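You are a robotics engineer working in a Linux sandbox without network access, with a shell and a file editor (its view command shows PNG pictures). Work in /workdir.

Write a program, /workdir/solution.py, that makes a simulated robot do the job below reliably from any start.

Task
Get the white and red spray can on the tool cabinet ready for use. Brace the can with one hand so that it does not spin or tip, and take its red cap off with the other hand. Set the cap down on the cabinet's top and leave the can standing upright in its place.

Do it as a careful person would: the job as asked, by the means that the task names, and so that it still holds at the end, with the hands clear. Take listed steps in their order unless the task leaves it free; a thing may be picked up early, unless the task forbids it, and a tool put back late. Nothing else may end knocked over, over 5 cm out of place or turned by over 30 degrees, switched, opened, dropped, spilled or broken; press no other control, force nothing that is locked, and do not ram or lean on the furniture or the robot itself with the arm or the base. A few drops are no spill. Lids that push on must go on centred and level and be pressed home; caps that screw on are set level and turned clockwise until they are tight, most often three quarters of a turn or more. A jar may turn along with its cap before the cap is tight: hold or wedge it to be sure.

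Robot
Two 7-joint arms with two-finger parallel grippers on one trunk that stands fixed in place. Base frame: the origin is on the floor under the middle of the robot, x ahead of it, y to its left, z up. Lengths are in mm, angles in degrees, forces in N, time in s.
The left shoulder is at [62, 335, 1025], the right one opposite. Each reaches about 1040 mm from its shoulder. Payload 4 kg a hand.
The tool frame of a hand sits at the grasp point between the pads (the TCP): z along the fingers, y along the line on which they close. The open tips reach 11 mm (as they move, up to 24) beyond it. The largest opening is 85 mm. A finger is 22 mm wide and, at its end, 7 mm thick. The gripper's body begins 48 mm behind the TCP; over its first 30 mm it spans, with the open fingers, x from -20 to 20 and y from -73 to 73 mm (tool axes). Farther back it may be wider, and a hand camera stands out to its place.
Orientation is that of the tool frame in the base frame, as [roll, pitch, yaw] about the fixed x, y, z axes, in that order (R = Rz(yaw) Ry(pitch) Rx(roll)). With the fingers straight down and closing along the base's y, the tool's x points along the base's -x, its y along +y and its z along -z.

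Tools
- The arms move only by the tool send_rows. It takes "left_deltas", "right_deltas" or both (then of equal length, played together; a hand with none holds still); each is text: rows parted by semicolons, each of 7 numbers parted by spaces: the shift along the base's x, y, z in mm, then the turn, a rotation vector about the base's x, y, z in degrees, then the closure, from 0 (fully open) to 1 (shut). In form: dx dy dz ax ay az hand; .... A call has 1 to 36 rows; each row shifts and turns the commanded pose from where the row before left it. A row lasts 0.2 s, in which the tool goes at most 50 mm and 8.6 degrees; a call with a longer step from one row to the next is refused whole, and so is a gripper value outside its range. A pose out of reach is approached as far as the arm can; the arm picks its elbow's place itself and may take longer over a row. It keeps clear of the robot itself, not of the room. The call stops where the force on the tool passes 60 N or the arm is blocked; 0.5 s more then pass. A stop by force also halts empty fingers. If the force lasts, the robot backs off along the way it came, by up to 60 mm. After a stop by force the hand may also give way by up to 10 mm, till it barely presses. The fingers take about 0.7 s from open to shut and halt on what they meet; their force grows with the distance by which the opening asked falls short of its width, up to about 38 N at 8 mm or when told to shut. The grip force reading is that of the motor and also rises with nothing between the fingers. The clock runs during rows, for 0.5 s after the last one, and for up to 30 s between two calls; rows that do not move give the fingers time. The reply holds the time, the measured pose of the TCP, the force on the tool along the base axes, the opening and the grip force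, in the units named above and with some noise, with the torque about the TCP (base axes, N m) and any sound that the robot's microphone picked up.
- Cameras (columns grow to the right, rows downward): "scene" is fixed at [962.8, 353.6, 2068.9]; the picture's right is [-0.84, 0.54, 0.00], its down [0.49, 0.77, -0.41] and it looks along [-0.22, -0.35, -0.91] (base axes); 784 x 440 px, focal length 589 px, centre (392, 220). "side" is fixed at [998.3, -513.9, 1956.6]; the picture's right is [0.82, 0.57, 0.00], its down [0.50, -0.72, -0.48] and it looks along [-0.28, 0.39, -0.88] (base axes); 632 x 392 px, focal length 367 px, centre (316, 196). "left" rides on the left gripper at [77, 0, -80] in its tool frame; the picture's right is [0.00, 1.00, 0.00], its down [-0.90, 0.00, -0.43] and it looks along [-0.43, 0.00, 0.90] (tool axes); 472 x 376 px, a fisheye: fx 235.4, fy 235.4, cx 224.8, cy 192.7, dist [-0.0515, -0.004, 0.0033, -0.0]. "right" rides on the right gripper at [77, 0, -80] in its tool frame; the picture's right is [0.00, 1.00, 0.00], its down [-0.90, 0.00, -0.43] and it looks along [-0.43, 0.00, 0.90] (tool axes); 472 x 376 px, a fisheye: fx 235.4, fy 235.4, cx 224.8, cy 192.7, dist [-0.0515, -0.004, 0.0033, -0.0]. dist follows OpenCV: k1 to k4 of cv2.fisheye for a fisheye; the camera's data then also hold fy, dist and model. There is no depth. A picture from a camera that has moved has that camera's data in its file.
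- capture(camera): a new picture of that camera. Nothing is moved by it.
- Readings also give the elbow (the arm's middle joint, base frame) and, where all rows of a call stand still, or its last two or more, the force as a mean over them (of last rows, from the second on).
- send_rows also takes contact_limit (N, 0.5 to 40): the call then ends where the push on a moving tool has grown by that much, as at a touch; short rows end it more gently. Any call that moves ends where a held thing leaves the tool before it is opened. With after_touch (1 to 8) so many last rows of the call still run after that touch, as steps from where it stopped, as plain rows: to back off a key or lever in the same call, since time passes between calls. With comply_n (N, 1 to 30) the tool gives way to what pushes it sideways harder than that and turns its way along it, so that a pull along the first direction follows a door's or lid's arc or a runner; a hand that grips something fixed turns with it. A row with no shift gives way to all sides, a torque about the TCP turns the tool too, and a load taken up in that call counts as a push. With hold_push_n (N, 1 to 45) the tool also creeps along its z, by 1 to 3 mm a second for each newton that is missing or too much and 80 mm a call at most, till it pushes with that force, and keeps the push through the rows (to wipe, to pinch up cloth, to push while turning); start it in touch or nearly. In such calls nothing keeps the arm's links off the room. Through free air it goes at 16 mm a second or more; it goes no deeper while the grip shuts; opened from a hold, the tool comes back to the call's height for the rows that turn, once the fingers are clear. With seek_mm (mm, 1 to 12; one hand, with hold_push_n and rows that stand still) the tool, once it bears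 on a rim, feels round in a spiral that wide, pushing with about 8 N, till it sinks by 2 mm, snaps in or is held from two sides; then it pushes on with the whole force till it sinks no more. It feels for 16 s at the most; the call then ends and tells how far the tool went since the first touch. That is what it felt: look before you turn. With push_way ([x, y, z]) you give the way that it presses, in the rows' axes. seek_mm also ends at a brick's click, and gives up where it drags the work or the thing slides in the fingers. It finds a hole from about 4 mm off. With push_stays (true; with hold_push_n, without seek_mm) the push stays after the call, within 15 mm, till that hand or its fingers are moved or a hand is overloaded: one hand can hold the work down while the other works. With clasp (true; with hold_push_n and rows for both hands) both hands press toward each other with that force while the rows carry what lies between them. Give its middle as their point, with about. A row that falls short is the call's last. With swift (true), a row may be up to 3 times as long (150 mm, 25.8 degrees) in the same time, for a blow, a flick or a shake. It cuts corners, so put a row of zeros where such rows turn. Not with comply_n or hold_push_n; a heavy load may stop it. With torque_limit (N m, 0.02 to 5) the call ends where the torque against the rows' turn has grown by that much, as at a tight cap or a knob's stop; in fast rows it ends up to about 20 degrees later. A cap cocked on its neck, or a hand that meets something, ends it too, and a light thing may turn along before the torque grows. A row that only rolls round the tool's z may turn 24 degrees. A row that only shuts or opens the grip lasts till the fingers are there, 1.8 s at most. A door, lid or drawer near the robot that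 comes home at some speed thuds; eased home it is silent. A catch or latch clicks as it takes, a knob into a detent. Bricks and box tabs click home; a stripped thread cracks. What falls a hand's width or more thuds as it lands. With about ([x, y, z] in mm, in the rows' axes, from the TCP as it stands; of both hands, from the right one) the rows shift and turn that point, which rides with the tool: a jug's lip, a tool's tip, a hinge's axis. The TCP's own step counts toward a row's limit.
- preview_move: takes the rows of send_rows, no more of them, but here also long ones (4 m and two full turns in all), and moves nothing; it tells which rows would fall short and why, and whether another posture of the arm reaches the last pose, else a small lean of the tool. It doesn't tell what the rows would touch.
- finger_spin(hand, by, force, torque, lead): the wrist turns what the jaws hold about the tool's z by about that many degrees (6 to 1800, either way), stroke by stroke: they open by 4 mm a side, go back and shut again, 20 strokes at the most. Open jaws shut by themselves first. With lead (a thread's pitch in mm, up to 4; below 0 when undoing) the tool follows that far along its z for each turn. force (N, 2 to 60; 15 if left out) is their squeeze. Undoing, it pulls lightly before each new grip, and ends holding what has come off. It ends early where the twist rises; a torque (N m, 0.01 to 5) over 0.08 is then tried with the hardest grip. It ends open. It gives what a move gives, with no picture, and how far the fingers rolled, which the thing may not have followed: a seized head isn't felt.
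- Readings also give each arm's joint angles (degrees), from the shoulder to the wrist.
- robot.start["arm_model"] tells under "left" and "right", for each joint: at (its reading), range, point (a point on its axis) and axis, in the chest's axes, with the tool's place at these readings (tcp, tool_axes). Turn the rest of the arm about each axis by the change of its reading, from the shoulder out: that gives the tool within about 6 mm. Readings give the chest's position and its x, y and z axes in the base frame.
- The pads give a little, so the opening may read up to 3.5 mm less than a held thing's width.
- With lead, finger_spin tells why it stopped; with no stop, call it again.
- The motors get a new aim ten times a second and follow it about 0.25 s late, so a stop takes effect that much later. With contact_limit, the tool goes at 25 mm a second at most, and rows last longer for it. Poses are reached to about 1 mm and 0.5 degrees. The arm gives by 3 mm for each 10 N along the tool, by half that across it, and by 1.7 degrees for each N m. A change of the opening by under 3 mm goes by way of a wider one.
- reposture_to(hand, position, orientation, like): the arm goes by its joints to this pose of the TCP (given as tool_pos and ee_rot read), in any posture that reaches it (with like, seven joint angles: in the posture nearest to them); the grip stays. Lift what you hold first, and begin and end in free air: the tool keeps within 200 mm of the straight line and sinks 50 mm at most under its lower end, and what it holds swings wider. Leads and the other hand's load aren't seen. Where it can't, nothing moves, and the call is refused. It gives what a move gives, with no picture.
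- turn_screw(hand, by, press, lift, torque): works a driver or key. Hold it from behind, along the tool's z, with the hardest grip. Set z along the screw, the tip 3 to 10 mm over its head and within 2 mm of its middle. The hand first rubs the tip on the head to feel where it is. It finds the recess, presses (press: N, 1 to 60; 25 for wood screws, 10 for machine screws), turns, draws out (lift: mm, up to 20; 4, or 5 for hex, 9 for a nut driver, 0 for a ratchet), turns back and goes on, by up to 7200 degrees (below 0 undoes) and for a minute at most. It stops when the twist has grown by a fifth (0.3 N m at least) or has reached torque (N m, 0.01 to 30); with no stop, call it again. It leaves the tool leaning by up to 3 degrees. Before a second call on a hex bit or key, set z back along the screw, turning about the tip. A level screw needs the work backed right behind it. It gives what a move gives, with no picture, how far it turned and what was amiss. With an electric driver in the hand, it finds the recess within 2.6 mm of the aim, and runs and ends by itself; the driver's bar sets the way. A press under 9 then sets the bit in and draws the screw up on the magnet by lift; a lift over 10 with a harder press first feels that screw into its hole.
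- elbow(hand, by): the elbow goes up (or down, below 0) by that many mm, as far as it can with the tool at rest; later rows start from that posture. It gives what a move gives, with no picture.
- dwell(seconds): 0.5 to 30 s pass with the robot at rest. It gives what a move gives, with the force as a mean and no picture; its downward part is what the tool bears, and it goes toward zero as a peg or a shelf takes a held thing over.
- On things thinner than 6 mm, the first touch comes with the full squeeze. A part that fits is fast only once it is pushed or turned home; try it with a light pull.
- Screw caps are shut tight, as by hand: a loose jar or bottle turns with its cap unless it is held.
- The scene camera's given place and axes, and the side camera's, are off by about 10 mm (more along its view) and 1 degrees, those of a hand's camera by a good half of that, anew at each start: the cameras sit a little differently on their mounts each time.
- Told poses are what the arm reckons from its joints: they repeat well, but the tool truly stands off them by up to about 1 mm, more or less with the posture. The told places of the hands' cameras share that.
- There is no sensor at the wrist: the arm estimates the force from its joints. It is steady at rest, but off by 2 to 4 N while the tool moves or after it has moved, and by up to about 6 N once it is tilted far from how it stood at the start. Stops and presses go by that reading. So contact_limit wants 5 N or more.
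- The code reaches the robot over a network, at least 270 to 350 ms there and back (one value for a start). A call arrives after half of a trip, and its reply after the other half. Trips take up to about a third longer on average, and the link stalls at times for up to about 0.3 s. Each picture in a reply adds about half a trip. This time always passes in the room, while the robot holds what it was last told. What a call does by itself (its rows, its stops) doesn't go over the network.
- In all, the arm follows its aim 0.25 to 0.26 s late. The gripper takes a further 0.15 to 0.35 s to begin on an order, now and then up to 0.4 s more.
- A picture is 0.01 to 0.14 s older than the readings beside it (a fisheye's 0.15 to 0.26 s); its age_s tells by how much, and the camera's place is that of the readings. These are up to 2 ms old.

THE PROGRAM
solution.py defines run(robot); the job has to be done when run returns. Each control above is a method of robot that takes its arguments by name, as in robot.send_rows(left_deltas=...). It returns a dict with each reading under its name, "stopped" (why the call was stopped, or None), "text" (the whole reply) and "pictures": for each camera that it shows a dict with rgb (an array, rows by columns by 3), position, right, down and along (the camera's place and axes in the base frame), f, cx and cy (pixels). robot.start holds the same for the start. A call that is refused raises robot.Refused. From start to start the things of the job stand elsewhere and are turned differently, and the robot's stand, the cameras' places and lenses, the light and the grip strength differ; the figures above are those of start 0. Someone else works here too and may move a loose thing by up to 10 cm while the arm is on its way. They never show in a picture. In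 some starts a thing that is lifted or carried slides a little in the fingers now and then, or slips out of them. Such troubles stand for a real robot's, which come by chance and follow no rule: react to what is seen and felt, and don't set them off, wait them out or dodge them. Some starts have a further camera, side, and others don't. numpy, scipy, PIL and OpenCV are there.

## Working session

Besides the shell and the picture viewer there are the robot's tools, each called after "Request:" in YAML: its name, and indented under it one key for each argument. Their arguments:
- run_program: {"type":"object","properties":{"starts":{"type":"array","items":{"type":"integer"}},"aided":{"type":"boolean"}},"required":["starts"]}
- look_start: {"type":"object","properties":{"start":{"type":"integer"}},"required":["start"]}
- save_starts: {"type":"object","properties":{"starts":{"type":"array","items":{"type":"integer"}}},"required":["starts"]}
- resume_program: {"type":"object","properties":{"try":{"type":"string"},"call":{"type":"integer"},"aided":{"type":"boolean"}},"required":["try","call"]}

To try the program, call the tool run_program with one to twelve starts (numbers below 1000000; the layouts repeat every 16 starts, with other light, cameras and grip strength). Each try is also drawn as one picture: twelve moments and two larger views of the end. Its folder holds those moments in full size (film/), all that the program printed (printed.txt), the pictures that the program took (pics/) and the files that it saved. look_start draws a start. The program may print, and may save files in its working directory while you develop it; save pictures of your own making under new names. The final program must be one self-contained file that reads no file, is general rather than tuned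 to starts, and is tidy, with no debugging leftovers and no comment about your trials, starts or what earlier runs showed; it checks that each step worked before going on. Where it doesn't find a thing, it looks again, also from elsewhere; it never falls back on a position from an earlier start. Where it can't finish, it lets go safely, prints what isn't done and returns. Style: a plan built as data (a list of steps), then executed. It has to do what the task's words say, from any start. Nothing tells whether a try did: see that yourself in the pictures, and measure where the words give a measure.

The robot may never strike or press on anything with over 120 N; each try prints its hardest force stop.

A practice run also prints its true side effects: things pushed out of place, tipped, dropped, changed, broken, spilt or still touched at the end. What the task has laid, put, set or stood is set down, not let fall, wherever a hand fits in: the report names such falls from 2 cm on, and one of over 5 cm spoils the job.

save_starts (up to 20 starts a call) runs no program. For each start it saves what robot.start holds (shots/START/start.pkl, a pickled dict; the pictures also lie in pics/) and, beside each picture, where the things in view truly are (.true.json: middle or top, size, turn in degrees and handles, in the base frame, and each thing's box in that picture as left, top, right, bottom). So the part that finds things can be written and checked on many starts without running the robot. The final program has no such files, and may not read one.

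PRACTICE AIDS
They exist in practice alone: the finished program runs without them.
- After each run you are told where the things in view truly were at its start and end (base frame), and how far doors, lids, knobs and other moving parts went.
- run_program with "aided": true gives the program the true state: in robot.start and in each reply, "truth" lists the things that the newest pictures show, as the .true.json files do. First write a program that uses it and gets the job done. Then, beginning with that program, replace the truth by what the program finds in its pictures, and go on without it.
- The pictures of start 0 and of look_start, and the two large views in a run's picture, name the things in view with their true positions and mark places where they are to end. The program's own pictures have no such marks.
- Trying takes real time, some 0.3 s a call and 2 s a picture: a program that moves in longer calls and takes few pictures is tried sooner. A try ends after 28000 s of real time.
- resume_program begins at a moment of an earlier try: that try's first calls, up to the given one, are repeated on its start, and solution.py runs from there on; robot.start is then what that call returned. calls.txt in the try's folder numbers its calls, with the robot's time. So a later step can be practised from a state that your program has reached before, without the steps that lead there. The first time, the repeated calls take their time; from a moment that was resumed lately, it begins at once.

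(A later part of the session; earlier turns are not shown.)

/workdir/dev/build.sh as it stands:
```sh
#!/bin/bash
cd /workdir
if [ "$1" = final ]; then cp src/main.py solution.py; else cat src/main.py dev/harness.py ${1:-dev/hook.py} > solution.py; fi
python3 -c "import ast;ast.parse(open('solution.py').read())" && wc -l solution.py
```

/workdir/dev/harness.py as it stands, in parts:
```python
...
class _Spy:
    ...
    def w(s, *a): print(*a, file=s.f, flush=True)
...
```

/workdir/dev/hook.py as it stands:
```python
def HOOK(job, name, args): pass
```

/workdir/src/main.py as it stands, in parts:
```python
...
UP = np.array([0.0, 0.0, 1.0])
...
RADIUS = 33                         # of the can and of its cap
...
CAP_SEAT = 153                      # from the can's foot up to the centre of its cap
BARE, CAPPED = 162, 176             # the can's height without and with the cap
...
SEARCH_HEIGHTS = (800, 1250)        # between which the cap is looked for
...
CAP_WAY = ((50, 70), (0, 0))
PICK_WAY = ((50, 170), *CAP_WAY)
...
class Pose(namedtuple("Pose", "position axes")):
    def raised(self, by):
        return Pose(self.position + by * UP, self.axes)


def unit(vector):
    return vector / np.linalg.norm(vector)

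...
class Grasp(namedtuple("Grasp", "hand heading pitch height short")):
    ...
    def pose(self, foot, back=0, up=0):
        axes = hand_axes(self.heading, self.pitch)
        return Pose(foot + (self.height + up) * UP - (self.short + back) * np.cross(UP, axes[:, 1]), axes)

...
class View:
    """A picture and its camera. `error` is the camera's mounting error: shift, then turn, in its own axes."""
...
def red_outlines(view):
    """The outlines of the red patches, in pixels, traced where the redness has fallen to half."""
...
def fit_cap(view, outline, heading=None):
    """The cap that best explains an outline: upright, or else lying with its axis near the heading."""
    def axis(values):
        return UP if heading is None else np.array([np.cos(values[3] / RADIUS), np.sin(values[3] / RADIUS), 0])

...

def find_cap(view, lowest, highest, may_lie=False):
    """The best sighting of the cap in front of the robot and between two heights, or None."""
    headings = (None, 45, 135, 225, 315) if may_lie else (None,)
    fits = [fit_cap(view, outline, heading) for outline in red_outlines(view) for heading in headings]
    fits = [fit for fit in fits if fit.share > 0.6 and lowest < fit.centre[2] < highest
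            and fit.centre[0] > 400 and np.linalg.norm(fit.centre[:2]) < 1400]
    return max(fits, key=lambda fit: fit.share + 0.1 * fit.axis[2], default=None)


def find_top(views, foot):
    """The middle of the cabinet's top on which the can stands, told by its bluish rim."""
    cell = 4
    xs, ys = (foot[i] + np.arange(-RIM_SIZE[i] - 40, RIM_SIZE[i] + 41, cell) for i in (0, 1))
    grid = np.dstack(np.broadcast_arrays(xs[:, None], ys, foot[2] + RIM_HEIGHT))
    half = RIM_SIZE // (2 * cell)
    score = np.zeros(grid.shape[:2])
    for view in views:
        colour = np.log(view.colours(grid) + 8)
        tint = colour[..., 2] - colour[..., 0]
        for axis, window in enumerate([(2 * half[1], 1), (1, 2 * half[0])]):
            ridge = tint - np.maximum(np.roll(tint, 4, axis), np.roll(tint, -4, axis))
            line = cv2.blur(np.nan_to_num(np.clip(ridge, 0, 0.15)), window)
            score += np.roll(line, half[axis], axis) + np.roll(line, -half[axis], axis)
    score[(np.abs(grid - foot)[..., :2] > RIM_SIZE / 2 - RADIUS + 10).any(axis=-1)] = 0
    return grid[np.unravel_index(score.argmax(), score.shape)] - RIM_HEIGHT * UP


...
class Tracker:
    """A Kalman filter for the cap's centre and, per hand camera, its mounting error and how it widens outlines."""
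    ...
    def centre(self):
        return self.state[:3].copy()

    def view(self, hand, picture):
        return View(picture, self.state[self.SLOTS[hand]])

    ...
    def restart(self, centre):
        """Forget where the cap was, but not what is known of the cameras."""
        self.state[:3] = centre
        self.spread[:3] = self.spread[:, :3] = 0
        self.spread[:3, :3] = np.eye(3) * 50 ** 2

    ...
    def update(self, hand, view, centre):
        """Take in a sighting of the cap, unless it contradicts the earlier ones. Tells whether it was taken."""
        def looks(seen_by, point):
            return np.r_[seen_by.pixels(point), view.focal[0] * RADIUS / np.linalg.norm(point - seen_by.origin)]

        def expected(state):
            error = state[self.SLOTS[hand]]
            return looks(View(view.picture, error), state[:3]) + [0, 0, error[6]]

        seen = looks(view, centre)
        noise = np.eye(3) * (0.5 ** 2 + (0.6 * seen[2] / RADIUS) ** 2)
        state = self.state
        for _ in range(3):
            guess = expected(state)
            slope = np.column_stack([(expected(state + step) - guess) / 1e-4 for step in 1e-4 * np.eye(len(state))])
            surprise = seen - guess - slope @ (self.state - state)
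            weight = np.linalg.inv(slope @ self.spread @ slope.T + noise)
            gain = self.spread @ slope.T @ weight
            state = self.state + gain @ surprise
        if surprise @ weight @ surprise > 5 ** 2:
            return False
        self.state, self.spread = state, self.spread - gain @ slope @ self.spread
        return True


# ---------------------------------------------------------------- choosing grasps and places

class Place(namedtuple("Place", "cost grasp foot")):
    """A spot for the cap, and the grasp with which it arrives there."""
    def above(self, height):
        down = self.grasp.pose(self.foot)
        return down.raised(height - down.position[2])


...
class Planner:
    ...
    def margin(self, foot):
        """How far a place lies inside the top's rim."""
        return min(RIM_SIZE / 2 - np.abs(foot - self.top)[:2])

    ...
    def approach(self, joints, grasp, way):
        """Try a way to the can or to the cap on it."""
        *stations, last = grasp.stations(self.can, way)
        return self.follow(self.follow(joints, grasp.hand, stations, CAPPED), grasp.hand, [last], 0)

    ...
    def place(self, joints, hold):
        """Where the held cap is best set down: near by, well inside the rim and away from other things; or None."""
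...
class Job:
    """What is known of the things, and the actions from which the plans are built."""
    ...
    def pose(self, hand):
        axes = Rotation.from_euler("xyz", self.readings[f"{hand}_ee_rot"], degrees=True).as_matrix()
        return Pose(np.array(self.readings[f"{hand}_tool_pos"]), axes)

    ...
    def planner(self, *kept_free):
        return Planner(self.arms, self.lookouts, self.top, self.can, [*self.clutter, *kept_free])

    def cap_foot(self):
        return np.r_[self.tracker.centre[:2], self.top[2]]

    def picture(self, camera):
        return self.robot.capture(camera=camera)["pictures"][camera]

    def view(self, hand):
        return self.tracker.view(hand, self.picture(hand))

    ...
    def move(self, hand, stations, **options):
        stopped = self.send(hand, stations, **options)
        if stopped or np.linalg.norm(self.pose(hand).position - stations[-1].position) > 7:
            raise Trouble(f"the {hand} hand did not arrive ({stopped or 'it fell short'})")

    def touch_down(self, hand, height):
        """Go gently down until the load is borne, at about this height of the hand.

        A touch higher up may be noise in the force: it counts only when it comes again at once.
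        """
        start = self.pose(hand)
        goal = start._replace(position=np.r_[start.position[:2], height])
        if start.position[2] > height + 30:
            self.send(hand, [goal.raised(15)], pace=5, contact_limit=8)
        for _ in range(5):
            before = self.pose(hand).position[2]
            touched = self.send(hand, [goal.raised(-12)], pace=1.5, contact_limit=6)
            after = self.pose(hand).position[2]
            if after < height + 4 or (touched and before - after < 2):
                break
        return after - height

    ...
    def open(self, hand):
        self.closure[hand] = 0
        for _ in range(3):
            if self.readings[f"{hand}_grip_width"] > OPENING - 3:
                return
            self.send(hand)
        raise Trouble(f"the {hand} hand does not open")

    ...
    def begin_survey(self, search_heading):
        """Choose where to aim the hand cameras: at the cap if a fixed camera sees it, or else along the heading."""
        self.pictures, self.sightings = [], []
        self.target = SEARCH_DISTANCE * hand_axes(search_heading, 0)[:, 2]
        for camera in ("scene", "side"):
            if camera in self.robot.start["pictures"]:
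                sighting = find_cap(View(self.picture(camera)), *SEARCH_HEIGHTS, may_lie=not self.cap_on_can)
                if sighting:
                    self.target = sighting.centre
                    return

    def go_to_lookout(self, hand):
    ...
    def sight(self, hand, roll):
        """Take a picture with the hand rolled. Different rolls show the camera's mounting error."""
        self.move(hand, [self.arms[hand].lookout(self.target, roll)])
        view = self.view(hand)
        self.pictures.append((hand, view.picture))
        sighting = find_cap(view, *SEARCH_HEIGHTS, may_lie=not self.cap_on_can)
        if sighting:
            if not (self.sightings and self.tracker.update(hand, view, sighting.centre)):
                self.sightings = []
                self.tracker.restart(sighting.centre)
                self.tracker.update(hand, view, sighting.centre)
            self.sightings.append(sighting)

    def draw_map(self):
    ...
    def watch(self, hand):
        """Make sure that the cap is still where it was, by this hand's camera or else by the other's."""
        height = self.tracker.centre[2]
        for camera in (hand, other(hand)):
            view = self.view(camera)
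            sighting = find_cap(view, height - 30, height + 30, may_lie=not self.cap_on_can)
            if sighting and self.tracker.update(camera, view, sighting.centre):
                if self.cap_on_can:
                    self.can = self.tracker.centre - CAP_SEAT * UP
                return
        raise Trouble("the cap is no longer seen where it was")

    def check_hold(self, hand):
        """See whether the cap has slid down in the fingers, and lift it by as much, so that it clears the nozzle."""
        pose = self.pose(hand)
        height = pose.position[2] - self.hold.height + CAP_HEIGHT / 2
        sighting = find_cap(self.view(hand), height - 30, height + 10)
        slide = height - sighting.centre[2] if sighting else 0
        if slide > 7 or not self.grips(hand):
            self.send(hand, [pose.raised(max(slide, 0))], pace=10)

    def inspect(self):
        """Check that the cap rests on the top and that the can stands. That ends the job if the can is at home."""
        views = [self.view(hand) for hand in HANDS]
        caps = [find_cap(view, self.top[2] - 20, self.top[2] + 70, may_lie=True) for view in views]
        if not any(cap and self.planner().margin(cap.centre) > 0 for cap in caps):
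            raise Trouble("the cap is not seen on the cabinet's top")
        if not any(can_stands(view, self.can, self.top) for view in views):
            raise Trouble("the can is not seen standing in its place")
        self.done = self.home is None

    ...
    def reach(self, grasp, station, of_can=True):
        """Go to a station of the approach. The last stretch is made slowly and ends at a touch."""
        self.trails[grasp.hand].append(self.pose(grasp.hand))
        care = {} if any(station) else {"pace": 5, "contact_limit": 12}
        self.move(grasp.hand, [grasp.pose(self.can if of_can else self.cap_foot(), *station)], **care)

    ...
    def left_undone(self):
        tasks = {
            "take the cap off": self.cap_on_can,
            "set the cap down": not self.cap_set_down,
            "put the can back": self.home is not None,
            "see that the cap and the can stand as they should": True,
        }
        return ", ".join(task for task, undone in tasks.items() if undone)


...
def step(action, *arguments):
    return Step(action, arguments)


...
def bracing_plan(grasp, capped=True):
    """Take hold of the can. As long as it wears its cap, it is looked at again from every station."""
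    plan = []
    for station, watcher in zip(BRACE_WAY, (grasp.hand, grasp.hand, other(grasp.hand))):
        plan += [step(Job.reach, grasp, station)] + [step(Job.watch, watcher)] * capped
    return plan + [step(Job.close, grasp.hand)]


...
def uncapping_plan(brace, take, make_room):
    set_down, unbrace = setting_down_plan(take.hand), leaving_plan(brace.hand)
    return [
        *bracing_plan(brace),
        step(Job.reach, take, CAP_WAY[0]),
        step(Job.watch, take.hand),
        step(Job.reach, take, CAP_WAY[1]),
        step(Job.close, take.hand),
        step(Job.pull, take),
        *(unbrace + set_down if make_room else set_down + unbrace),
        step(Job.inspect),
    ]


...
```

View /workdir/runs/014_start56/film.png

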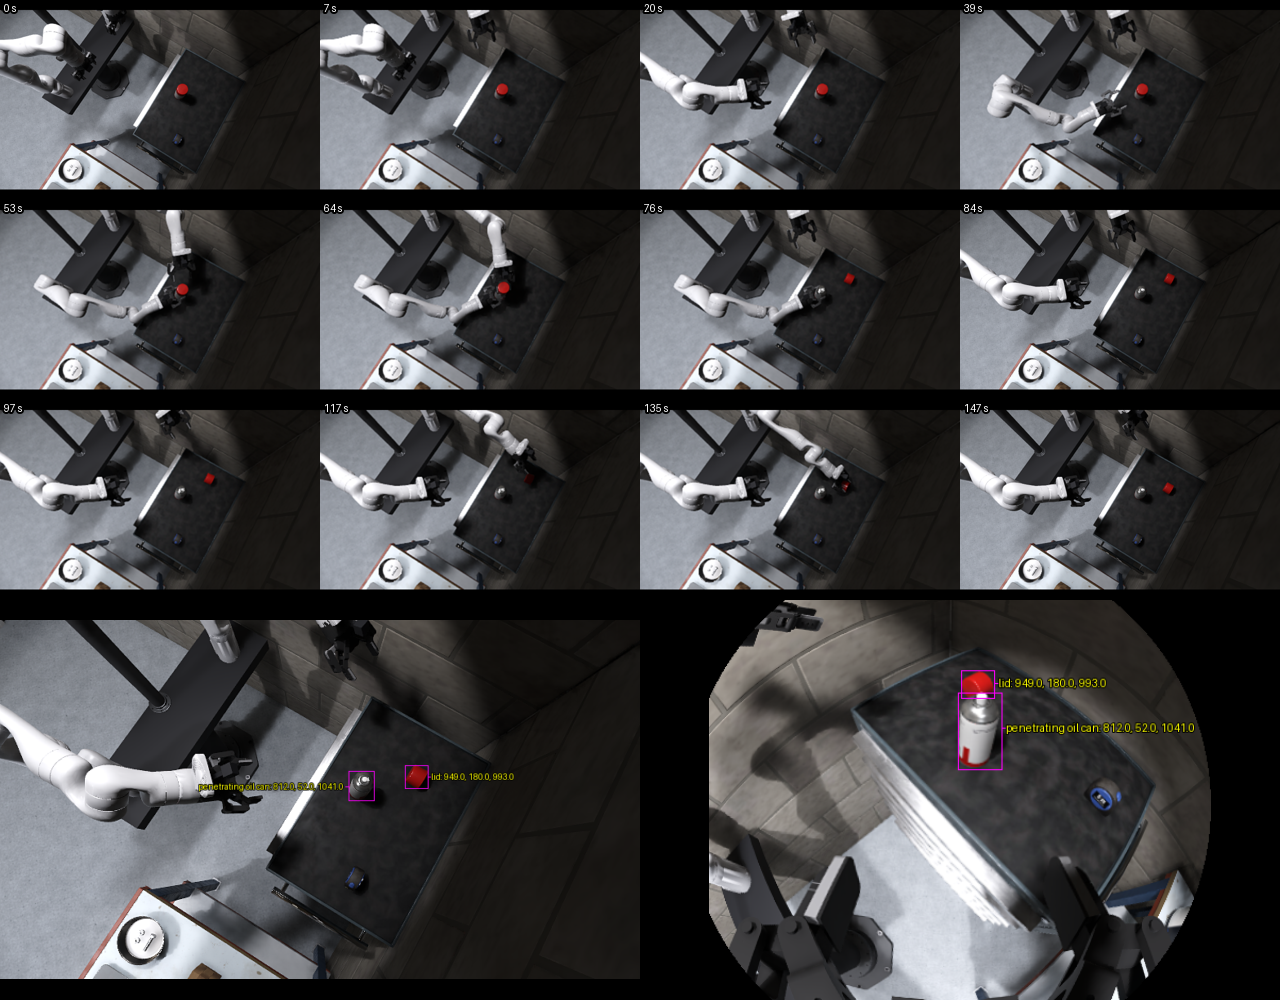

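```bash
cd /workdir && python3 - <<'E'
s=open('src/main.py').read()
def rep(a,b):
    global s
    assert s.count(a)==1,(s.count(a),a)
    s=s.replace(a,b)
old=s[s.index("def find_cap(view"):s.index("def find_top(")]
rep(old,'''def find_caps(view, lowest, highest, may_lie=False):
    """Sightings of what may be the cap, in front of the robot and between two heights, the best first."""
    headings = (None, 45, 135, 225, 315) if may_lie else (None,)
    fits = [fit_cap(view, outline, heading) for outline in red_outlines(view) for heading in headings]
    fits = [fit for fit in fits if fit.share > 0.6 and np.linalg.norm(fit.centre - view.origin) > 2.5 * RADIUS
            and lowest < fit.centre[2] < highest and fit.centre[0] > 400 and np.linalg.norm(fit.centre[:2]) < 1400]
    return sorted(fits, key=lambda fit: fit.share + 0.1 * fit.axis[2], reverse=True)


''')
rep('''                sighting = find_cap(View(self.picture(camera)), *SEARCH_HEIGHTS, may_lie=not self.cap_on_can)
                if sighting:
                    self.target = sighting.centre
                    return
''','''                if found := find_caps(View(self.picture(camera)), *SEARCH_HEIGHTS, may_lie=not self.cap_on_can):
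                    self.target = found[0].centre
                    return
''')
rep('''        sighting = find_cap(view, *SEARCH_HEIGHTS, may_lie=not self.cap_on_can)
        if sighting:
            if not (self.sightings and self.tracker.update(hand, view, sighting.centre)):
                self.sightings = []
                self.tracker.restart(sighting.centre)
                self.tracker.update(hand, view, sighting.centre)
            self.sightings.append(sighting)
''','''        found = find_caps(view, *SEARCH_HEIGHTS, may_lie=not self.cap_on_can)
        if self.sightings and (sighting := self.tracker.match(hand, view, found)):
            self.sightings.append(sighting)
        elif found:
            self.tracker.restart(found[0].centre)
            self.tracker.update(hand, view, found[0].centre)
            self.sightings = found[:1]
''')
rep('''            sighting = find_cap(view, height - 30, height + 30, may_lie=not self.cap_on_can)
            if sighting and self.tracker.update(camera, view, sighting.centre):
''','''            if self.tracker.match(camera, view, find_caps(view, height - 30, height + 30, may_lie=not self.cap_on_can)):
''')
rep('''        sighting = find_cap(self.view(hand), height - 30, height + 10)
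        slide = height - sighting.centre[2] if sighting else 0
''','''        found = find_caps(self.view(hand), height - 30, height + 10)
        slide = height - found[0].centre[2] if found else 0
''')
rep('''        caps = [find_cap(view, self.top[2] - 20, self.top[2] + 70, may_lie=True) for view in views]
        if not any(cap and self.planner().margin(cap.centre) > 0 for cap in caps):
''','''        caps = [cap for view in views for cap in find_caps(view, self.top[2] - 20, self.top[2] + 70, may_lie=True)[:1]]
        if not any(self.planner().margin(cap.centre) > 0 for cap in caps):
''')
rep('''        self.state, self.spread = state, self.spread - gain @ slope @ self.spread
        return True
''','''        self.state, self.spread = state, self.spread - gain @ slope @ self.spread
        return True

    def match(self, hand, view, sightings):
        """Take in the first of the sightings that agrees with the earlier ones. Returns it, or None."""
        return next((sighting for sighting in sightings if self.update(hand, view, sighting.centre)), None)
''')
open('src/main.py','w').write(s)
h=open('dev/harness.py').read()
h=h.replace('find_cap','find_caps').replace("spy.w('      find_caps', c)","spy.w('      find_cap', c[0] if c else None, len(c))")
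open('dev/harness.py','w').write(h)
E
awk 'length>120{print FILENAME": "FNR": "length}' src/main.py; grep -n "find_cap\b" src/main.py; sed -n '/^class Job/,$p' src/main.py | sed -n '95,260p'
```

```text
    def close(self, hand):
        self.closure[hand] = 1 - (2 * RADIUS - SQUEEZE) / OPENING
        self.send(hand)
        self.tracker.loosen(2)
        if not self.grips(hand):
            self.send(hand)
        if not self.grips(hand):
            raise Trouble(f"the {hand} hand has no proper hold")

    def open(self, hand):
        self.closure[hand] = 0
        for _ in range(3):
            if self.readings[f"{hand}_grip_width"] > OPENING - 3:
                return
            self.send(hand)
        raise Trouble(f"the {hand} hand does not open")

    # Looking.

    def begin_survey(self, search_heading):
        """Choose where to aim the hand cameras: at the cap if a fixed camera sees it, or else along the heading."""
        self.pictures, self.sightings = [], []
        self.target = SEARCH_DISTANCE * hand_axes(search_heading, 0)[:, 2]
        for camera in ("scene", "side"):
            if camera in self.robot.start["pictures"]:
                if found := find_caps(View(self.picture(camera)), *SEARCH_HEIGHTS, may_lie=not self.cap_on_can):
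                    self.target = found[0].centre
                    return

    def go_to_lookout(self, hand):
        arm = self.arms[hand]
        pose = self.lookouts[hand] = arm.lookout(self.target)
        orientation = Rotation.from_matrix(pose.axes).as_euler("xyz", degrees=True)
        try:
            self.readings = self.robot.reposture_to(hand=hand, position=pose.position.tolist(),
                                                    orientation=orientation.tolist(), like=arm.elbow_up(pose).tolist())
            self.aims.pop(hand, None)
        except self.robot.Refused:
            self.move(hand, [pose])

    def sight(self, hand, roll):
        """Take a picture with the hand rolled. Different rolls show the camera's mounting error."""
        self.move(hand, [self.arms[hand].lookout(self.target, roll)])
        view = self.view(hand)
        self.pictures.append((hand, view.picture))
        found = find_caps(view, *SEARCH_HEIGHTS, may_lie=not self.cap_on_can)
        if self.sightings and (sighting := self.tracker.match(hand, view, found)):
            self.sightings.append(sighting)
        elif found:
            self.tracker.restart(found[0].centre)
            self.tracker.update(hand, view, found[0].centre)
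            self.sightings = found[:1]

    def draw_map(self):
        if len(self.sightings) < 2 or self.tracker.doubt() > 3.5:
            raise Trouble("the cap is not seen well enough")
        views = [self.tracker.view(*shot) for shot in self.pictures]
        self.cap_on_can = self.top is None or self.tracker.centre[2] > self.top[2] + CAP_SEAT - CAP_HEIGHT
        if self.cap_on_can:
            self.can = self.tracker.centre - CAP_SEAT * UP
        if self.top is None:
            self.top = find_top(views, self.can)
        self.clutter = [foot for view in views[2::3] for foot in find_clutter(view, self.top)]

    def watch(self, hand):
        """Make sure that the cap is still where it was, by this hand's camera or else by the other's."""
        height = self.tracker.centre[2]
        for camera in (hand, other(hand)):
            view = self.view(camera)
            if self.tracker.match(camera, view, find_caps(view, height - 30, height + 30, may_lie=not self.cap_on_can)):
                if self.cap_on_can:
                    self.can = self.tracker.centre - CAP_SEAT * UP
                return
        raise Trouble("the cap is no longer seen where it was")

    def check_hold(self, hand):
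        """See whether the cap has slid down in the fingers, and lift it by as much, so that it clears the nozzle."""
        pose = self.pose(hand)
        height = pose.position[2] - self.hold.height + CAP_HEIGHT / 2
        found = find_caps(self.view(hand), height - 30, height + 10)
        slide = height - found[0].centre[2] if found else 0
        if slide > 7 or not self.grips(hand):
            self.send(hand, [pose.raised(max(slide, 0))], pace=10)

    def inspect(self):
        """Check that the cap rests on the top and that the can stands. That ends the job if the can is at home."""
        views = [self.view(hand) for hand in HANDS]
        caps = [cap for view in views for cap in find_caps(view, self.top[2] - 20, self.top[2] + 70, may_lie=True)[:1]]
        if not any(self.planner().margin(cap.centre) > 0 for cap in caps):
            raise Trouble("the cap is not seen on the cabinet's top")
        if not any(can_stands(view, self.can, self.top) for view in views):
            raise Trouble("the can is not seen standing in its place")
        self.done = self.home is None

    # Handling.

    def reach(self, grasp, station, of_can=True):
        """Go to a station of the approach. The last stretch is made slowly and ends at a touch."""
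        self.trails[grasp.hand].append(self.pose(grasp.hand))
        care = {} if any(station) else {"pace": 5, "contact_limit": 12}
        self.move(grasp.hand, [grasp.pose(self.can if of_can else self.cap_foot(), *station)], **care)

    def pull(self, grasp):
        """Draw the cap straight up off the can, which must stay in the bracing hand. A tight cap comes with a pop."""
        tight, self.cap_tight = self.cap_tight, False
        self.cap_on_can = self.cap_set_down = False
        self.move(grasp.hand, [grasp.pose(self.can, up=LIFT)], pace=3)
        if not self.grips(grasp.hand):
            raise Trouble("the cap has slipped out of the fingers")
        if tight and "pop" not in self.readings["text"]:
            self.touch_down(grasp.hand, grasp.pose(self.can).position[2])
            raise Trouble("the cap was not heard to come off")
        self.hold = loose_cap(grasp)
        self.trails[grasp.hand] = [self.lookouts[grasp.hand]]
        if not self.grips(other(grasp.hand)):
            raise Trouble("the bracing hand has lost the can")

    def lift(self, grasp):
        self.hold = grasp
        self.move(grasp.hand, [grasp.pose(self.cap_foot(), up=25)], pace=10)

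    def carry(self, hand):
        """Choose a free spot and take the cap over it."""
        way_home = [] if self.home is None else np.linspace(self.can, self.home, 4)[1:]
        place = self.planner(*way_home).place(self.joints(), self.hold)
        if place is None:
            raise Trouble("there is no free place for the cap")
        self.trails[hand] = [self.lookouts[hand], self.pose(hand)._replace(
            position=np.r_[self.pose(hand).position[:2], self.top[2] + CAPPED + self.hold.height])]
        self.hold, self.spot = place.grasp, place.foot
        self.move(hand, [place.above(self.pose(hand).position[2])], pace=20)
        self.trails[hand][-1] = self.hold.pose(self.spot, up=CAPPED)

    def lower(self, hand):
        """Set the cap on its spot. From where empty fingers could meet a fallen cap, it feels its way."""
        down = self.hold.pose(self.spot)
        if self.pose(hand).position[2] > down.position[2] + 90:
            self.move(hand, [down.raised(70)], pace=20)
        if self.touch_down(hand, down.position[2]) > 30:
            self.clutter.append(self.spot)
            self.send(hand, self.trails[hand][-1:], pace=15)
            raise Trouble("something is in the way of the cap")
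        self.hold, self.cap_set_down = None, True

    def put_off(self, hand):
        """Set the cap on whatever is below it."""
        self.touch_down(hand, self.top[2] + self.hold.height)
        self.hold = None

    def shift(self, grasp, destination):
        """Take the can to another place, just off the top. It is at home again after the second time."""
        self.home = self.can if self.home is None else self.home
        try:
            self.move(grasp.hand, [grasp.pose(foot, up=4) for foot in (self.can, destination)], pace=10)
            self.touch_down(grasp.hand, grasp.pose(destination).position[2])
        finally:
            self.can = self.can + (self.pose(grasp.hand).position - grasp.pose(self.can).position) * [1, 1, 0]
            self.trails[grasp.hand][1:] = grasp.stations(self.can, BRACE_WAY[:-1])
        if np.linalg.norm(self.can - self.home) < 10:
            self.home = None

    def report(self, obstacle):
        raise Trouble(obstacle)

    def left_undone(self):
        tasks = {
```

```bash
cd /workdir && python3 - <<'E'
s=open('src/main.py').read()
def rep(a,b,n=1):
    global s
    assert s.count(a)==n,(s.count(a),a)
    s=s.replace(a,b)
rep('''        return Pose(self.position + by * UP, self.axes)
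''','''        return Pose(self.position + by * UP, self.axes)

    def at_height(self, height):
        return self.raised(height - self.position[2])
''')
rep('''        down = self.grasp.pose(self.foot)
        return down.raised(height - down.position[2])
''','''        return self.grasp.pose(self.foot).at_height(height)
''')
rep('''        start = self.pose(hand)
        goal = start._replace(position=np.r_[start.position[:2], height])
        if start.position[2] > height + 30:
''','''        goal = self.pose(hand).at_height(height)
        if self.pose(hand).position[2] > height + 30:
''')
rep('''        """Go gently down until the load is borne, at about this height of the hand.

''','''        """Go gently down until the load is borne. Returns how far above the expected height the hand has stopped.

''')
rep('''        self.trails[hand] = [self.lookouts[hand], self.pose(hand)._replace(
            position=np.r_[self.pose(hand).position[:2], self.top[2] + CAPPED + self.hold.height])]
        self.hold, self.spot = place.grasp, place.foot
        self.move(hand, [place.above(self.pose(hand).position[2])], pace=20)
        self.trails[hand][-1] = self.hold.pose(self.spot, up=CAPPED)
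''','''        start, clear = self.pose(hand), self.top[2] + CAPPED + self.hold.height
        self.hold, self.spot = place.grasp, place.foot
        self.trails[hand] = [self.lookouts[hand], start.at_height(clear)]
        self.move(hand, [place.above(start.position[2])], pace=20)
        self.trails[hand][-1] = place.above(clear)
''')
rep('''        """Take a picture with the hand rolled. Different rolls show the camera's mounting error."""
''','''        """Take a picture with the hand rolled. Different rolls show the camera's mounting error.

        A sighting that contradicts the earlier ones replaces them. What they told of the cameras is then dropped
        as well, unless taking the cap off has proved it right.
        """
''')
rep('''        elif found:
            self.tracker.restart(found[0].centre)
''','''        elif found:
            if self.cap_on_can:
                self.tracker = Tracker()
            self.tracker.restart(found[0].centre)
''')
rep('''    def reach(self, grasp, station, of_can=True):
        """Go to a station of the approach. The last stretch is made slowly and ends at a touch."""
        self.trails[grasp.hand].append(self.pose(grasp.hand))
        care = {} if any(station) else {"pace": 5, "contact_limit": 12}
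        self.move(grasp.hand, [grasp.pose(self.can if of_can else self.cap_foot(), *station)], **care)
''','''    def reach(self, grasp, foot, station):
        """Go to a station of an approach. The last stretch is made slowly and ends at a touch."""
        self.trails[grasp.hand].append(self.pose(grasp.hand))
        care = {} if any(station) else {"pace": 5, "contact_limit": 12}
        self.move(grasp.hand, [grasp.pose(foot, *station)], **care)

    def reach_for_can(self, grasp, station):
        self.reach(grasp, self.can, station)

    def reach_for_cap(self, grasp, station):
        self.reach(grasp, self.tracker.centre - CAP_SEAT * UP if self.cap_on_can else self.cap_foot(), station)
''')
rep("plan += [step(Job.reach, grasp, station)] + [step(Job.watch, watcher)] * capped",
"""plan.append(step(Job.reach_for_can, grasp, station))
        if capped:
            plan.append(step(Job.watch, watcher))""")
rep("step(Job.reach, take, CAP_WAY","step(Job.reach_for_cap, take, CAP_WAY",2)
for i in range(3): rep(f"step(Job.reach, grasp, PICK_WAY[{i}], False)",f"step(Job.reach_for_cap, grasp, PICK_WAY[{i}])")
rep("self.reach(grasp, self.tracker.centre - CAP_SEAT * UP if self.cap_on_can else self.cap_foot(), station)","self.reach(grasp, self.can if self.cap_on_can else self.cap_foot(), station)")
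open('src/main.py','w').write(s)
E
awk 'length>120{print FILENAME": "FNR": "length}' src/main.py; sed -n '/^# -* the plans/,$p' src/main.py; dev/build.sh final
```

```text
# ---------------------------------------------------------------- the plans

Step = namedtuple("Step", "action arguments")


def step(action, *arguments):
    return Step(action, arguments)


def survey_plan(search_heading):
    return [
        step(Job.begin_survey, search_heading),
        *(step(Job.go_to_lookout, hand) for hand in HANDS),
        *(step(Job.sight, hand, roll) for hand in HANDS for roll in (-40, 40, 0)),
        step(Job.draw_map),
    ]


def leaving_plan(hand):
    return [step(Job.open, hand), step(Job.withdraw, hand)]


def bracing_plan(grasp, capped=True):
    """Take hold of the can. As long as it wears its cap, it is looked at again from every station."""
    plan = []
    for station, watcher in zip(BRACE_WAY, (grasp.hand, grasp.hand, other(grasp.hand))):
        plan.append(step(Job.reach_for_can, grasp, station))
        if capped:
            plan.append(step(Job.watch, watcher))
    return plan + [step(Job.close, grasp.hand)]


def setting_down_plan(hand):
    return [step(Job.check_hold, hand), step(Job.carry, hand), step(Job.lower, hand), *leaving_plan(hand)]


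def uncapping_plan(brace, take, make_room):
    set_down, unbrace = setting_down_plan(take.hand), leaving_plan(brace.hand)
    return [
        *bracing_plan(brace),
        step(Job.reach_for_cap, take, CAP_WAY[0]),
        step(Job.watch, take.hand),
        step(Job.reach_for_cap, take, CAP_WAY[1]),
        step(Job.close, take.hand),
        step(Job.pull, take),
        *(unbrace + set_down if make_room else set_down + unbrace),
        step(Job.inspect),
    ]


def picking_up_plan(grasp):
    return [
        step(Job.reach_for_cap, grasp, PICK_WAY[0]),
        step(Job.reach_for_cap, grasp, PICK_WAY[1]),
        step(Job.watch, grasp.hand),
        step(Job.reach_for_cap, grasp, PICK_WAY[2]),
        step(Job.close, grasp.hand),
        step(Job.lift, grasp),
        *setting_down_plan(grasp.hand),
        step(Job.inspect),
    ]


def shifting_plan(grasp, destination, capped):
    return [*bracing_plan(grasp, capped), step(Job.shift, grasp, destination), *leaving_plan(grasp.hand)]


def work_plan(job):
    """The plan for what the survey has shown."""
    joints, planner = job.joints(), job.planner()
    if job.cap_on_can:
        if grasps := planner.uncapping(joints):
            return uncapping_plan(*grasps)
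        for place in planner.nearer_places():
            if grasp := planner.shifting(joints, place):
                return shifting_plan(grasp, place, capped=True)
        return [step(Job.report, "the two hands can't both get at the can")]
    if not job.cap_set_down:
        if grasp := planner.picking(joints, job.cap_foot(), max(job.sightings, key=lambda seen: seen.share).axis):
            return picking_up_plan(grasp)
        print("The cap can't be picked up again and stays where it has fallen.")
    if job.home is None:
        return [step(Job.inspect)]
    if grasp := job.planner(job.cap_foot()).shifting(joints, job.home):
        return [*shifting_plan(grasp, job.home, capped=False), step(Job.inspect)]
    return [step(Job.report, "the can can't be taken back to its place")]


def recovery_plans(job):
    """Plans that leave both hands empty at their lookouts. Each is chosen when the one before it has ended."""
    if job.hold:
        yield leaving_plan(other(job.hold.hand))
    if job.hold:
        yield setting_down_plan(job.hold.hand)
    if job.hold:
        yield [step(Job.put_off, job.hold.hand)]
        job.hold = None
    for hand in sorted(HANDS, key=lambda hand: -job.pose(hand).position[2]):
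        yield leaving_plan(hand)


def execute(job, plan):
    """Carry out a plan step by step, and tell whether it went through."""
    try:
        for action, arguments in plan:
            action(job, *arguments)
    except (Trouble, job.robot.Refused) as trouble:
        print(f"Trouble: {trouble}.")
        return False
    return True


def run(robot):
    job = Job(robot)
    for search_heading in islice(cycle(SEARCH_HEADINGS), ROUNDS):
        if not (execute(job, survey_plan(search_heading)) and execute(job, work_plan(job))):
            for plan in recovery_plans(job):
                execute(job, plan)
        hand_stuck = any(job.trails.values())
        if job.done or hand_stuck:
            break
    if job.done:
        print("Done: the cap rests on the cabinet's top and the can stands in its place.")
    else:
        print(f"Not done: {job.left_undone()}.")
978 solution.py
```

```bash
cd /workdir && python3 - <<'E'
s=open('src/main.py').read()
def rep(a,b,n=1):
    global s
    assert s.count(a)==n,(s.count(a),a)
    s=s.replace(a,b)
rep('''"see that the cap and the can stand as they should": True,''','''"see that the cap and the can stand as they should": not self.done,''')
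rep('''    if job.done:
        print("Done: the cap rests on the cabinet's top and the can stands in its place.")
    else:
        print(f"Not done: {job.left_undone()}.")
''','''    if undone := job.left_undone():
        print(f"Not done: {undone}.")
    else:
        print("Done: the cap rests on the cabinet's top and the can stands in its place.")
''')
open('src/main.py','w').write(s)
E
dev/build.sh final; python3 -c "import solution"; python3 dev/t_plan.py | cut -d']' -f2 | cut -c1-4 | sort | uniq -c
```

```text
978 solution.py
     16  ok 
```

Request:
run_program:
  starts: [96,97,98,99,100,101,102,103]

```text
start 96: the program ran to its end; ended at 97 s after 40 calls; force stops 0; side effects: none; picture: runs/015_start96/film.png
truly, at the start (base frame, mm): penetrating oil can middle [920.0, 46.0, 1041.0], turned 141.0 degrees; tool cabinet top top [917.0, 20.0, 960.0], turned -90.0 degrees
truly, at the end (base frame, mm): penetrating oil can middle [921.0, 46.0, 1041.0], turned 140.0 degrees; tool cabinet top top [917.0, 20.0, 960.0], turned -90.0 degrees; lid middle [944.0, 183.0, 983.0], turned 155.0 degrees
truly, parts that move: top tool cabinet drawer slides from 0 (shut) to 375 (open) mm: 0 at the start, 0 to 0 on the way, 0 at the end; second tool cabinet drawer slides from 0 (shut) to 375 (open) mm: 0 at the start, 0 to 0 on the way, 0 at the end; third tool cabinet drawer slides from 0 (shut) to 375 (open) mm: 0 at the start, 0 to 0 on the way, 0 at the end; fourth tool cabinet drawer slides from 0 (shut) to 375 (open) mm: 0 at the start, 0 to 0 on the way, 0 at the end
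Done: the cap rests on the cabinet's top and the can stands in its place.

start 97: the program ran to its end; ended at 96 s after 40 calls; force stops 0; side effects: none; picture: runs/015_start97/film.png
truly, at the start (base frame, mm): penetrating oil can middle [780.0, 206.0, 1041.0], turned -15.0 degrees; tool cabinet top top [867.0, 20.0, 960.0], turned -90.0 degrees
truly, at the end (base frame, mm): penetrating oil can middle [782.0, 207.0, 1041.0], turned -16.0 degrees; tool cabinet top top [867.0, 20.0, 960.0], turned -90.0 degrees; lid middle [823.0, 46.0, 983.0], turned -16.0 degrees
truly, parts that move: top tool cabinet drawer slides from 0 (shut) to 375 (open) mm: 0 at the start, 0 to 0 on the way, 0 at the end; second tool cabinet drawer slides from 0 (shut) to 375 (open) mm: 0 at the start, 0 to 0 on the way, 0 at the end
Done: the cap rests on the cabinet's top and the can stands in its place.

start 98: the program ran to its end; ended at 94 s after 40 calls; force stops 0; side effects: none; picture: runs/015_start98/film.png
truly, at the start (base frame, mm): penetrating oil can middle [857.0, 112.0, 1041.0], turned -34.0 degrees; tool cabinet top top [917.0, 70.0, 960.0], turned -90.0 degrees
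truly, at the end (base frame, mm): penetrating oil can middle [859.0, 111.0, 1041.0], turned -35.0 degrees; tool cabinet top top [917.0, 70.0, 960.0], turned -90.0 degrees; lid middle [920.0, 228.0, 983.0], turned -20.0 degrees
truly, parts that move: top tool cabinet drawer slides from 0 (shut) to 375 (open) mm: 0 at the start, 0 to 0 on the way, 0 at the end; second tool cabinet drawer slides from 0 (shut) to 375 (open) mm: 0 at the start, 0 to 0 on the way, 0 at the end; third tool cabinet drawer slides from 0 (shut) to 375 (open) mm: 0 at the start, 0 to 0 on the way, 0 at the end; fourth tool cabinet drawer slides from 0 (shut) to 375 (open) mm: 0 at the start, 0 to 0 on the way, 0 at the end
Done: the cap rests on the cabinet's top and the can stands in its place.

start 99: the program ran to its end; ended at 100 s after 40 calls; force stops 0; side effects: none; picture: runs/015_start99/film.png
truly, at the start (base frame, mm): penetrating oil can middle [913.0, 202.0, 1041.0], turned -163.0 degrees; tool cabinet top top [967.0, 70.0, 960.0], turned -90.0 degrees
truly, at the end (base frame, mm): penetrating oil can middle [914.0, 201.0, 1041.0], turned -164.0 degrees; tool cabinet top top [967.0, 70.0, 960.0], turned -90.0 degrees; lid middle [875.0, 60.0, 983.0], turned -164.0 degrees
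truly, parts that move: top tool cabinet drawer slides from 0 (shut) to 375 (open) mm: 0 at the start, 0 to 0 on the way, 0 at the end; second tool cabinet drawer slides from 0 (shut) to 375 (open) mm: 0 at the start, 0 to 0 on the way, 0 at the end; third tool cabinet drawer slides from 0 (shut) to 375 (open) mm: 0 at the start, 0 to 0 on the way, 0 at the end; fourth tool cabinet drawer slides from 0 (shut) to 375 (open) mm: 0 at the start, 0 to 0 on the way, 0 at the end
Done: the cap rests on the cabinet's top and the can stands in its place.

start 100: the program ran to its end; ended at 98 s after 40 calls; force stops 0; side effects: none; picture: runs/015_start100/film.png
truly, at the start (base frame, mm): penetrating oil can middle [767.0, 255.0, 1041.0], turned 25.0 degrees; tool cabinet top top [917.0, 20.0, 960.0], turned -90.0 degrees
truly, at the end (base frame, mm): penetrating oil can middle [768.0, 254.0, 1041.0], turned 25.0 degrees; tool cabinet top top [917.0, 20.0, 960.0], turned -90.0 degrees; lid middle [806.0, 55.0, 983.0], turned 25.0 degrees
truly, parts that move: top tool cabinet drawer slides from 0 (shut) to 375 (open) mm: 0 at the start, 0 to 0 on the way, 0 at the end; second tool cabinet drawer slides from 0 (shut) to 375 (open) mm: 0 at the start, 0 to 0 on the way, 0 at the end; third tool cabinet drawer slides from 0 (shut) to 375 (open) mm: 0 at the start, 0 to 0 on the way, 0 at the end
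Done: the cap rests on the cabinet's top and the can stands in its place.

start 101: the program ran to its end; ended at 97 s after 40 calls; force stops 0; side effects: none; picture: runs/015_start101/film.png
truly, at the start (base frame, mm): penetrating oil can middle [934.0, 157.0, 1041.0], turned 163.0 degrees; tool cabinet top top [867.0, 70.0, 960.0], turned -90.0 degrees
truly, at the end (base frame, mm): penetrating oil can middle [934.0, 156.0, 1041.0], turned 163.0 degrees; tool cabinet top top [867.0, 70.0, 960.0], turned -90.0 degrees; lid middle [817.0, 75.0, 983.0], turned 163.0 degrees; top tool cabinet drawer middle [768.0, 70.0, 872.0], slid to 0.0 (shut 0.0, open 375.0)
truly, parts that move: top tool cabinet drawer slides from 0 (shut) to 375 (open) mm: 0 at the start, 0 to 0 on the way, 0 at the end; second tool cabinet drawer slides from 0 (shut) to 375 (open) mm: 0 at the start, 0 to 0 on the way, 0 at the end; third tool cabinet drawer slides from 0 (shut) to 375 (open) mm: 0 at the start, 0 to 0 on the way, 0 at the end; fourth tool cabinet drawer slides from 0 (shut) to 375 (open) mm: 0 at the start, 0 to 0 on the way, 0 at the end
Done: the cap rests on the cabinet's top and the can stands in its place.

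start 102: the program ran to its end; ended at 96 s after 40 calls; force stops 0; side effects: none; picture: runs/015_start102/film.png
truly, at the start (base frame, mm): penetrating oil can middle [811.0, -113.0, 1041.0], turned -10.0 degrees; tool cabinet top top [967.0, 20.0, 960.0], turned -90.0 degrees
truly, at the end (base frame, mm): penetrating oil can middle [812.0, -113.0, 1041.0], turned -10.0 degrees; tool cabinet top top [967.0, 20.0, 960.0], turned -90.0 degrees; lid middle [873.0, 45.0, 983.0], turned -24.0 degrees
truly, parts that move: top tool cabinet drawer slides from 0 (shut) to 375 (open) mm: 0 at the start, 0 to 0 on the way, 0 at the end; second tool cabinet drawer slides from 0 (shut) to 375 (open) mm: 0 at the start, 0 to 0 on the way, 0 at the end; third tool cabinet drawer slides from 0 (shut) to 375 (open) mm: 0 at the start, 0 to 0 on the way, 0 at the end; fourth tool cabinet drawer slides from 0 (shut) to 375 (open) mm: 0 at the start, 0 to 0 on the way, 0 at the end
Done: the cap rests on the cabinet's top and the can stands in its place.

start 103: the program ran to its end; ended at 96 s after 40 calls; force stops 0; side effects: none; picture: runs/015_start103/film.png
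truly, at the start (base frame, mm): penetrating oil can middle [688.0, 216.0, 1041.0], turned 162.0 degrees; tool cabinet top top [867.0, 20.0, 960.0], turned -90.0 degrees; lid middle [688.0, 216.0, 1113.0], turned 162.0 degrees
truly, at the end (base frame, mm): penetrating oil can middle [690.0, 216.0, 1041.0], turned 161.0 degrees; tool cabinet top top [867.0, 20.0, 960.0], turned -90.0 degrees; lid middle [891.0, 232.0, 983.0], turned 161.0 degrees
truly, parts that move: top tool cabinet drawer slides from 0 (shut) to 375 (open) mm: 0 at the start, 0 to 0 on the way, 0 at the end; second tool cabinet drawer slides from 0 (shut) to 375 (open) mm: 0 at the start, 0 to 0 on the way, 0 at the end
Done: the cap rests on the cabinet's top and the can stands in its place.
```

Request:
run_program:
  starts: [104,105,106,107,108,109,110,111]

```text
start 104: the program ran to its end; ended at 94 s after 40 calls; force stops 0; side effects: none; picture: runs/016_start104/film.png
truly, at the start (base frame, mm): penetrating oil can middle [812.0, 52.0, 1041.0], turned 101.0 degrees; tool cabinet top top [917.0, 20.0, 960.0], turned -90.0 degrees
truly, at the end (base frame, mm): penetrating oil can middle [812.0, 52.0, 1041.0], turned 101.0 degrees; tool cabinet top top [917.0, 20.0, 960.0], turned -90.0 degrees; lid middle [894.0, 173.0, 983.0], turned 116.0 degrees
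truly, parts that move: top tool cabinet drawer slides from 0 (shut) to 375 (open) mm: 0 at the start, 0 to 0 on the way, 0 at the end; second tool cabinet drawer slides from 0 (shut) to 375 (open) mm: 0 at the start, 0 to 0 on the way, 0 at the end; third tool cabinet drawer slides from 0 (shut) to 375 (open) mm: 0 at the start, 0 to 0 on the way, 0 at the end
Done: the cap rests on the cabinet's top and the can stands in its place.

start 105: the program ran to its end; ended at 93 s after 40 calls; force stops 0; side effects: none; picture: runs/016_start105/film.png
truly, at the start (base frame, mm): penetrating oil can middle [751.0, -160.0, 1041.0], turned -45.0 degrees; tool cabinet top top [917.0, 70.0, 960.0], turned -90.0 degrees
truly, at the end (base frame, mm): penetrating oil can middle [752.0, -160.0, 1041.0], turned -45.0 degrees; tool cabinet top top [917.0, 70.0, 960.0], turned -90.0 degrees; lid middle [852.0, 0.0, 983.0], turned -60.0 degrees; tape measure middle [958.0, -150.0, 993.0], turned -90.0 degrees
truly, parts that move: top tool cabinet drawer slides from 0 (shut) to 375 (open) mm: 0 at the start, 0 to 0 on the way, 0 at the end; second tool cabinet drawer slides from 0 (shut) to 375 (open) mm: 0 at the start, 0 to 0 on the way, 0 at the end; third tool cabinet drawer slides from 0 (shut) to 375 (open) mm: 0 at the start, 0 to 0 on the way, 0 at the end; fourth tool cabinet drawer slides from 0 (shut) to 375 (open) mm: 0 at the start, 0 to 0 on the way, 0 at the end
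Done: the cap rests on the cabinet's top and the can stands in its place.

start 106: the program ran to its end; ended at 100 s after 40 calls; force stops 0; side effects: none; picture: runs/016_start106/film.png
truly, at the start (base frame, mm): penetrating oil can middle [805.0, 280.0, 1041.0], turned 87.0 degrees; tool cabinet top top [867.0, 20.0, 960.0], turned -90.0 degrees
truly, at the end (base frame, mm): penetrating oil can middle [805.0, 280.0, 1041.0], turned 87.0 degrees; tool cabinet top top [867.0, 20.0, 960.0], turned -90.0 degrees; lid middle [785.0, 59.0, 983.0], turned 86.0 degrees
truly, parts that move: top tool cabinet drawer slides from 0 (shut) to 375 (open) mm: 0 at the start, 0 to 0 on the way, 0 at the end; second tool cabinet drawer slides from 0 (shut) to 375 (open) mm: 0 at the start, 0 to 0 on the way, 0 at the end
Done: the cap rests on the cabinet's top and the can stands in its place.

start 107: the program ran to its end; ended at 98 s after 40 calls; force stops 0; side effects: none; picture: runs/016_start107/film.png
truly, at the start (base frame, mm): penetrating oil can middle [864.0, -214.0, 1041.0], turned -10.0 degrees; tool cabinet top top [967.0, 20.0, 960.0], turned -90.0 degrees
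truly, at the end (base frame, mm): penetrating oil can middle [863.0, -215.0, 1041.0], turned -11.0 degrees; tool cabinet top top [967.0, 20.0, 960.0], turned -90.0 degrees; lid middle [907.0, -54.0, 983.0], turned -27.0 degrees
truly, parts that move: top tool cabinet drawer slides from 0 (shut) to 375 (open) mm: 0 at the start, 0 to 0 on the way, 0 at the end; second tool cabinet drawer slides from 0 (shut) to 375 (open) mm: 0 at the start, 0 to 0 on the way, 0 at the end; third tool cabinet drawer slides from 0 (shut) to 375 (open) mm: 0 at the start, 0 to 0 on the way, 0 at the end; shelf light switch turns from -9 (shut) to 9 (open) degrees: 9 at the start, 9 to 9 on the way, 9 at the end; fourth tool cabinet drawer slides from 0 (shut) to 375 (open) mm: 0 at the start, 0 to 0 on the way, 0 at the end
Done: the cap rests on the cabinet's top and the can stands in its place.

start 108: the program ran to its end; ended at 96 s after 40 calls; force stops 0; side effects: none; picture: runs/016_start108/film.png
truly, at the start (base frame, mm): penetrating oil can middle [754.0, -14.0, 1041.0], turned -151.0 degrees; tool cabinet top top [917.0, 20.0, 960.0], turned -90.0 degrees
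truly, at the end (base frame, mm): penetrating oil can middle [754.0, -14.0, 1041.0], turned -151.0 degrees; tool cabinet top top [917.0, 20.0, 960.0], turned -90.0 degrees; lid middle [837.0, 108.0, 983.0], turned -151.0 degrees
truly, parts that move: top tool cabinet drawer slides from 0 (shut) to 375 (open) mm: 0 at the start, 0 to 0 on the way, 0 at the end; second tool cabinet drawer slides from 0 (shut) to 375 (open) mm: 0 at the start, 0 to 0 on the way, 0 at the end; third tool cabinet drawer slides from 0 (shut) to 375 (open) mm: 0 at the start, 0 to 0 on the way, 0 at the end; fourth tool cabinet drawer slides from 0 (shut) to 375 (open) mm: 0 at the start, 0 to 0 on the way, 0 at the end
Done: the cap rests on the cabinet's top and the can stands in its place.

start 109: the program ran to its end; ended at 92 s after 40 calls; force stops 0; side effects: none; picture: runs/016_start109/film.png
truly, at the start (base frame, mm): penetrating oil can middle [766.0, -38.0, 1041.0], turned 77.0 degrees; tool cabinet top top [867.0, 20.0, 960.0], turned -90.0 degrees; lid middle [766.0, -38.0, 1113.0], turned 77.0 degrees
truly, at the end (base frame, mm): penetrating oil can middle [767.0, -38.0, 1041.0], turned 78.0 degrees; tool cabinet top top [867.0, 20.0, 960.0], turned -90.0 degrees; lid middle [787.0, -181.0, 983.0], turned 78.0 degrees; tape measure middle [934.0, -200.0, 993.0], turned -90.0 degrees
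truly, parts that move: top tool cabinet drawer slides from 0 (shut) to 375 (open) mm: 0 at the start, 0 to 0 on the way, 0 at the end; second tool cabinet drawer slides from 0 (shut) to 375 (open) mm: 0 at the start, 0 to 0 on the way, 0 at the end; third tool cabinet drawer slides from 0 (shut) to 375 (open) mm: 0 at the start, 0 to 0 on the way, 0 at the end; shelf light switch turns from -9 (shut) to 9 (open) degrees: 9 at the start, 9 to 9 on the way, 9 at the end
Done: the cap rests on the cabinet's top and the can stands in its place.

start 110: the program ran to its end; ended at 95 s after 40 calls; force stops 0; side effects: none; picture: runs/016_start110/film.png
truly, at the start (base frame, mm): penetrating oil can middle [799.0, 21.0, 1041.0], turned -12.0 degrees; tool cabinet top top [867.0, 20.0, 960.0], turned -90.0 degrees
truly, at the end (base frame, mm): penetrating oil can middle [799.0, 21.0, 1041.0], turned -11.0 degrees; tool cabinet top top [867.0, 20.0, 960.0], turned -90.0 degrees; lid middle [860.0, 143.0, 983.0], turned -11.0 degrees
truly, parts that move: top tool cabinet drawer slides from 0 (shut) to 375 (open) mm: 0 at the start, 0 to 0 on the way, 0 at the end; second tool cabinet drawer slides from 0 (shut) to 375 (open) mm: 0 at the start, 0 to 0 on the way, 0 at the end; third tool cabinet drawer slides from 0 (shut) to 375 (open) mm: 0 at the start, 0 to 0 on the way, 0 at the end; fourth tool cabinet drawer slides from 0 (shut) to 375 (open) mm: 0 at the start, 0 to 0 on the way, 0 at the end
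Done: the cap rests on the cabinet's top and the can stands in its place.

start 111: the program ran to its end; ended at 95 s after 40 calls; force stops 0; side effects: none; picture: runs/016_start111/film.png
truly, at the start (base frame, mm): penetrating oil can middle [798.0, 155.0, 1041.0], turned -123.0 degrees; tool cabinet top top [967.0, 20.0, 960.0], turned -90.0 degrees
truly, at the end (base frame, mm): penetrating oil can middle [797.0, 155.0, 1041.0], turned -122.0 degrees; tool cabinet top top [967.0, 20.0, 960.0], turned -90.0 degrees; lid middle [878.0, -2.0, 983.0], turned -107.0 degrees
truly, parts that move: top tool cabinet drawer slides from 0 (shut) to 375 (open) mm: 0 at the start, 0 to 0 on the way, 0 at the end; second tool cabinet drawer slides from 0 (shut) to 375 (open) mm: 0 at the start, 0 to 0 on the way, 0 at the end; third tool cabinet drawer slides from 0 (shut) to 375 (open) mm: 0 at the start, 0 to 0 on the way, 0 at the end
Done: the cap rests on the cabinet's top and the can stands in its place.
```

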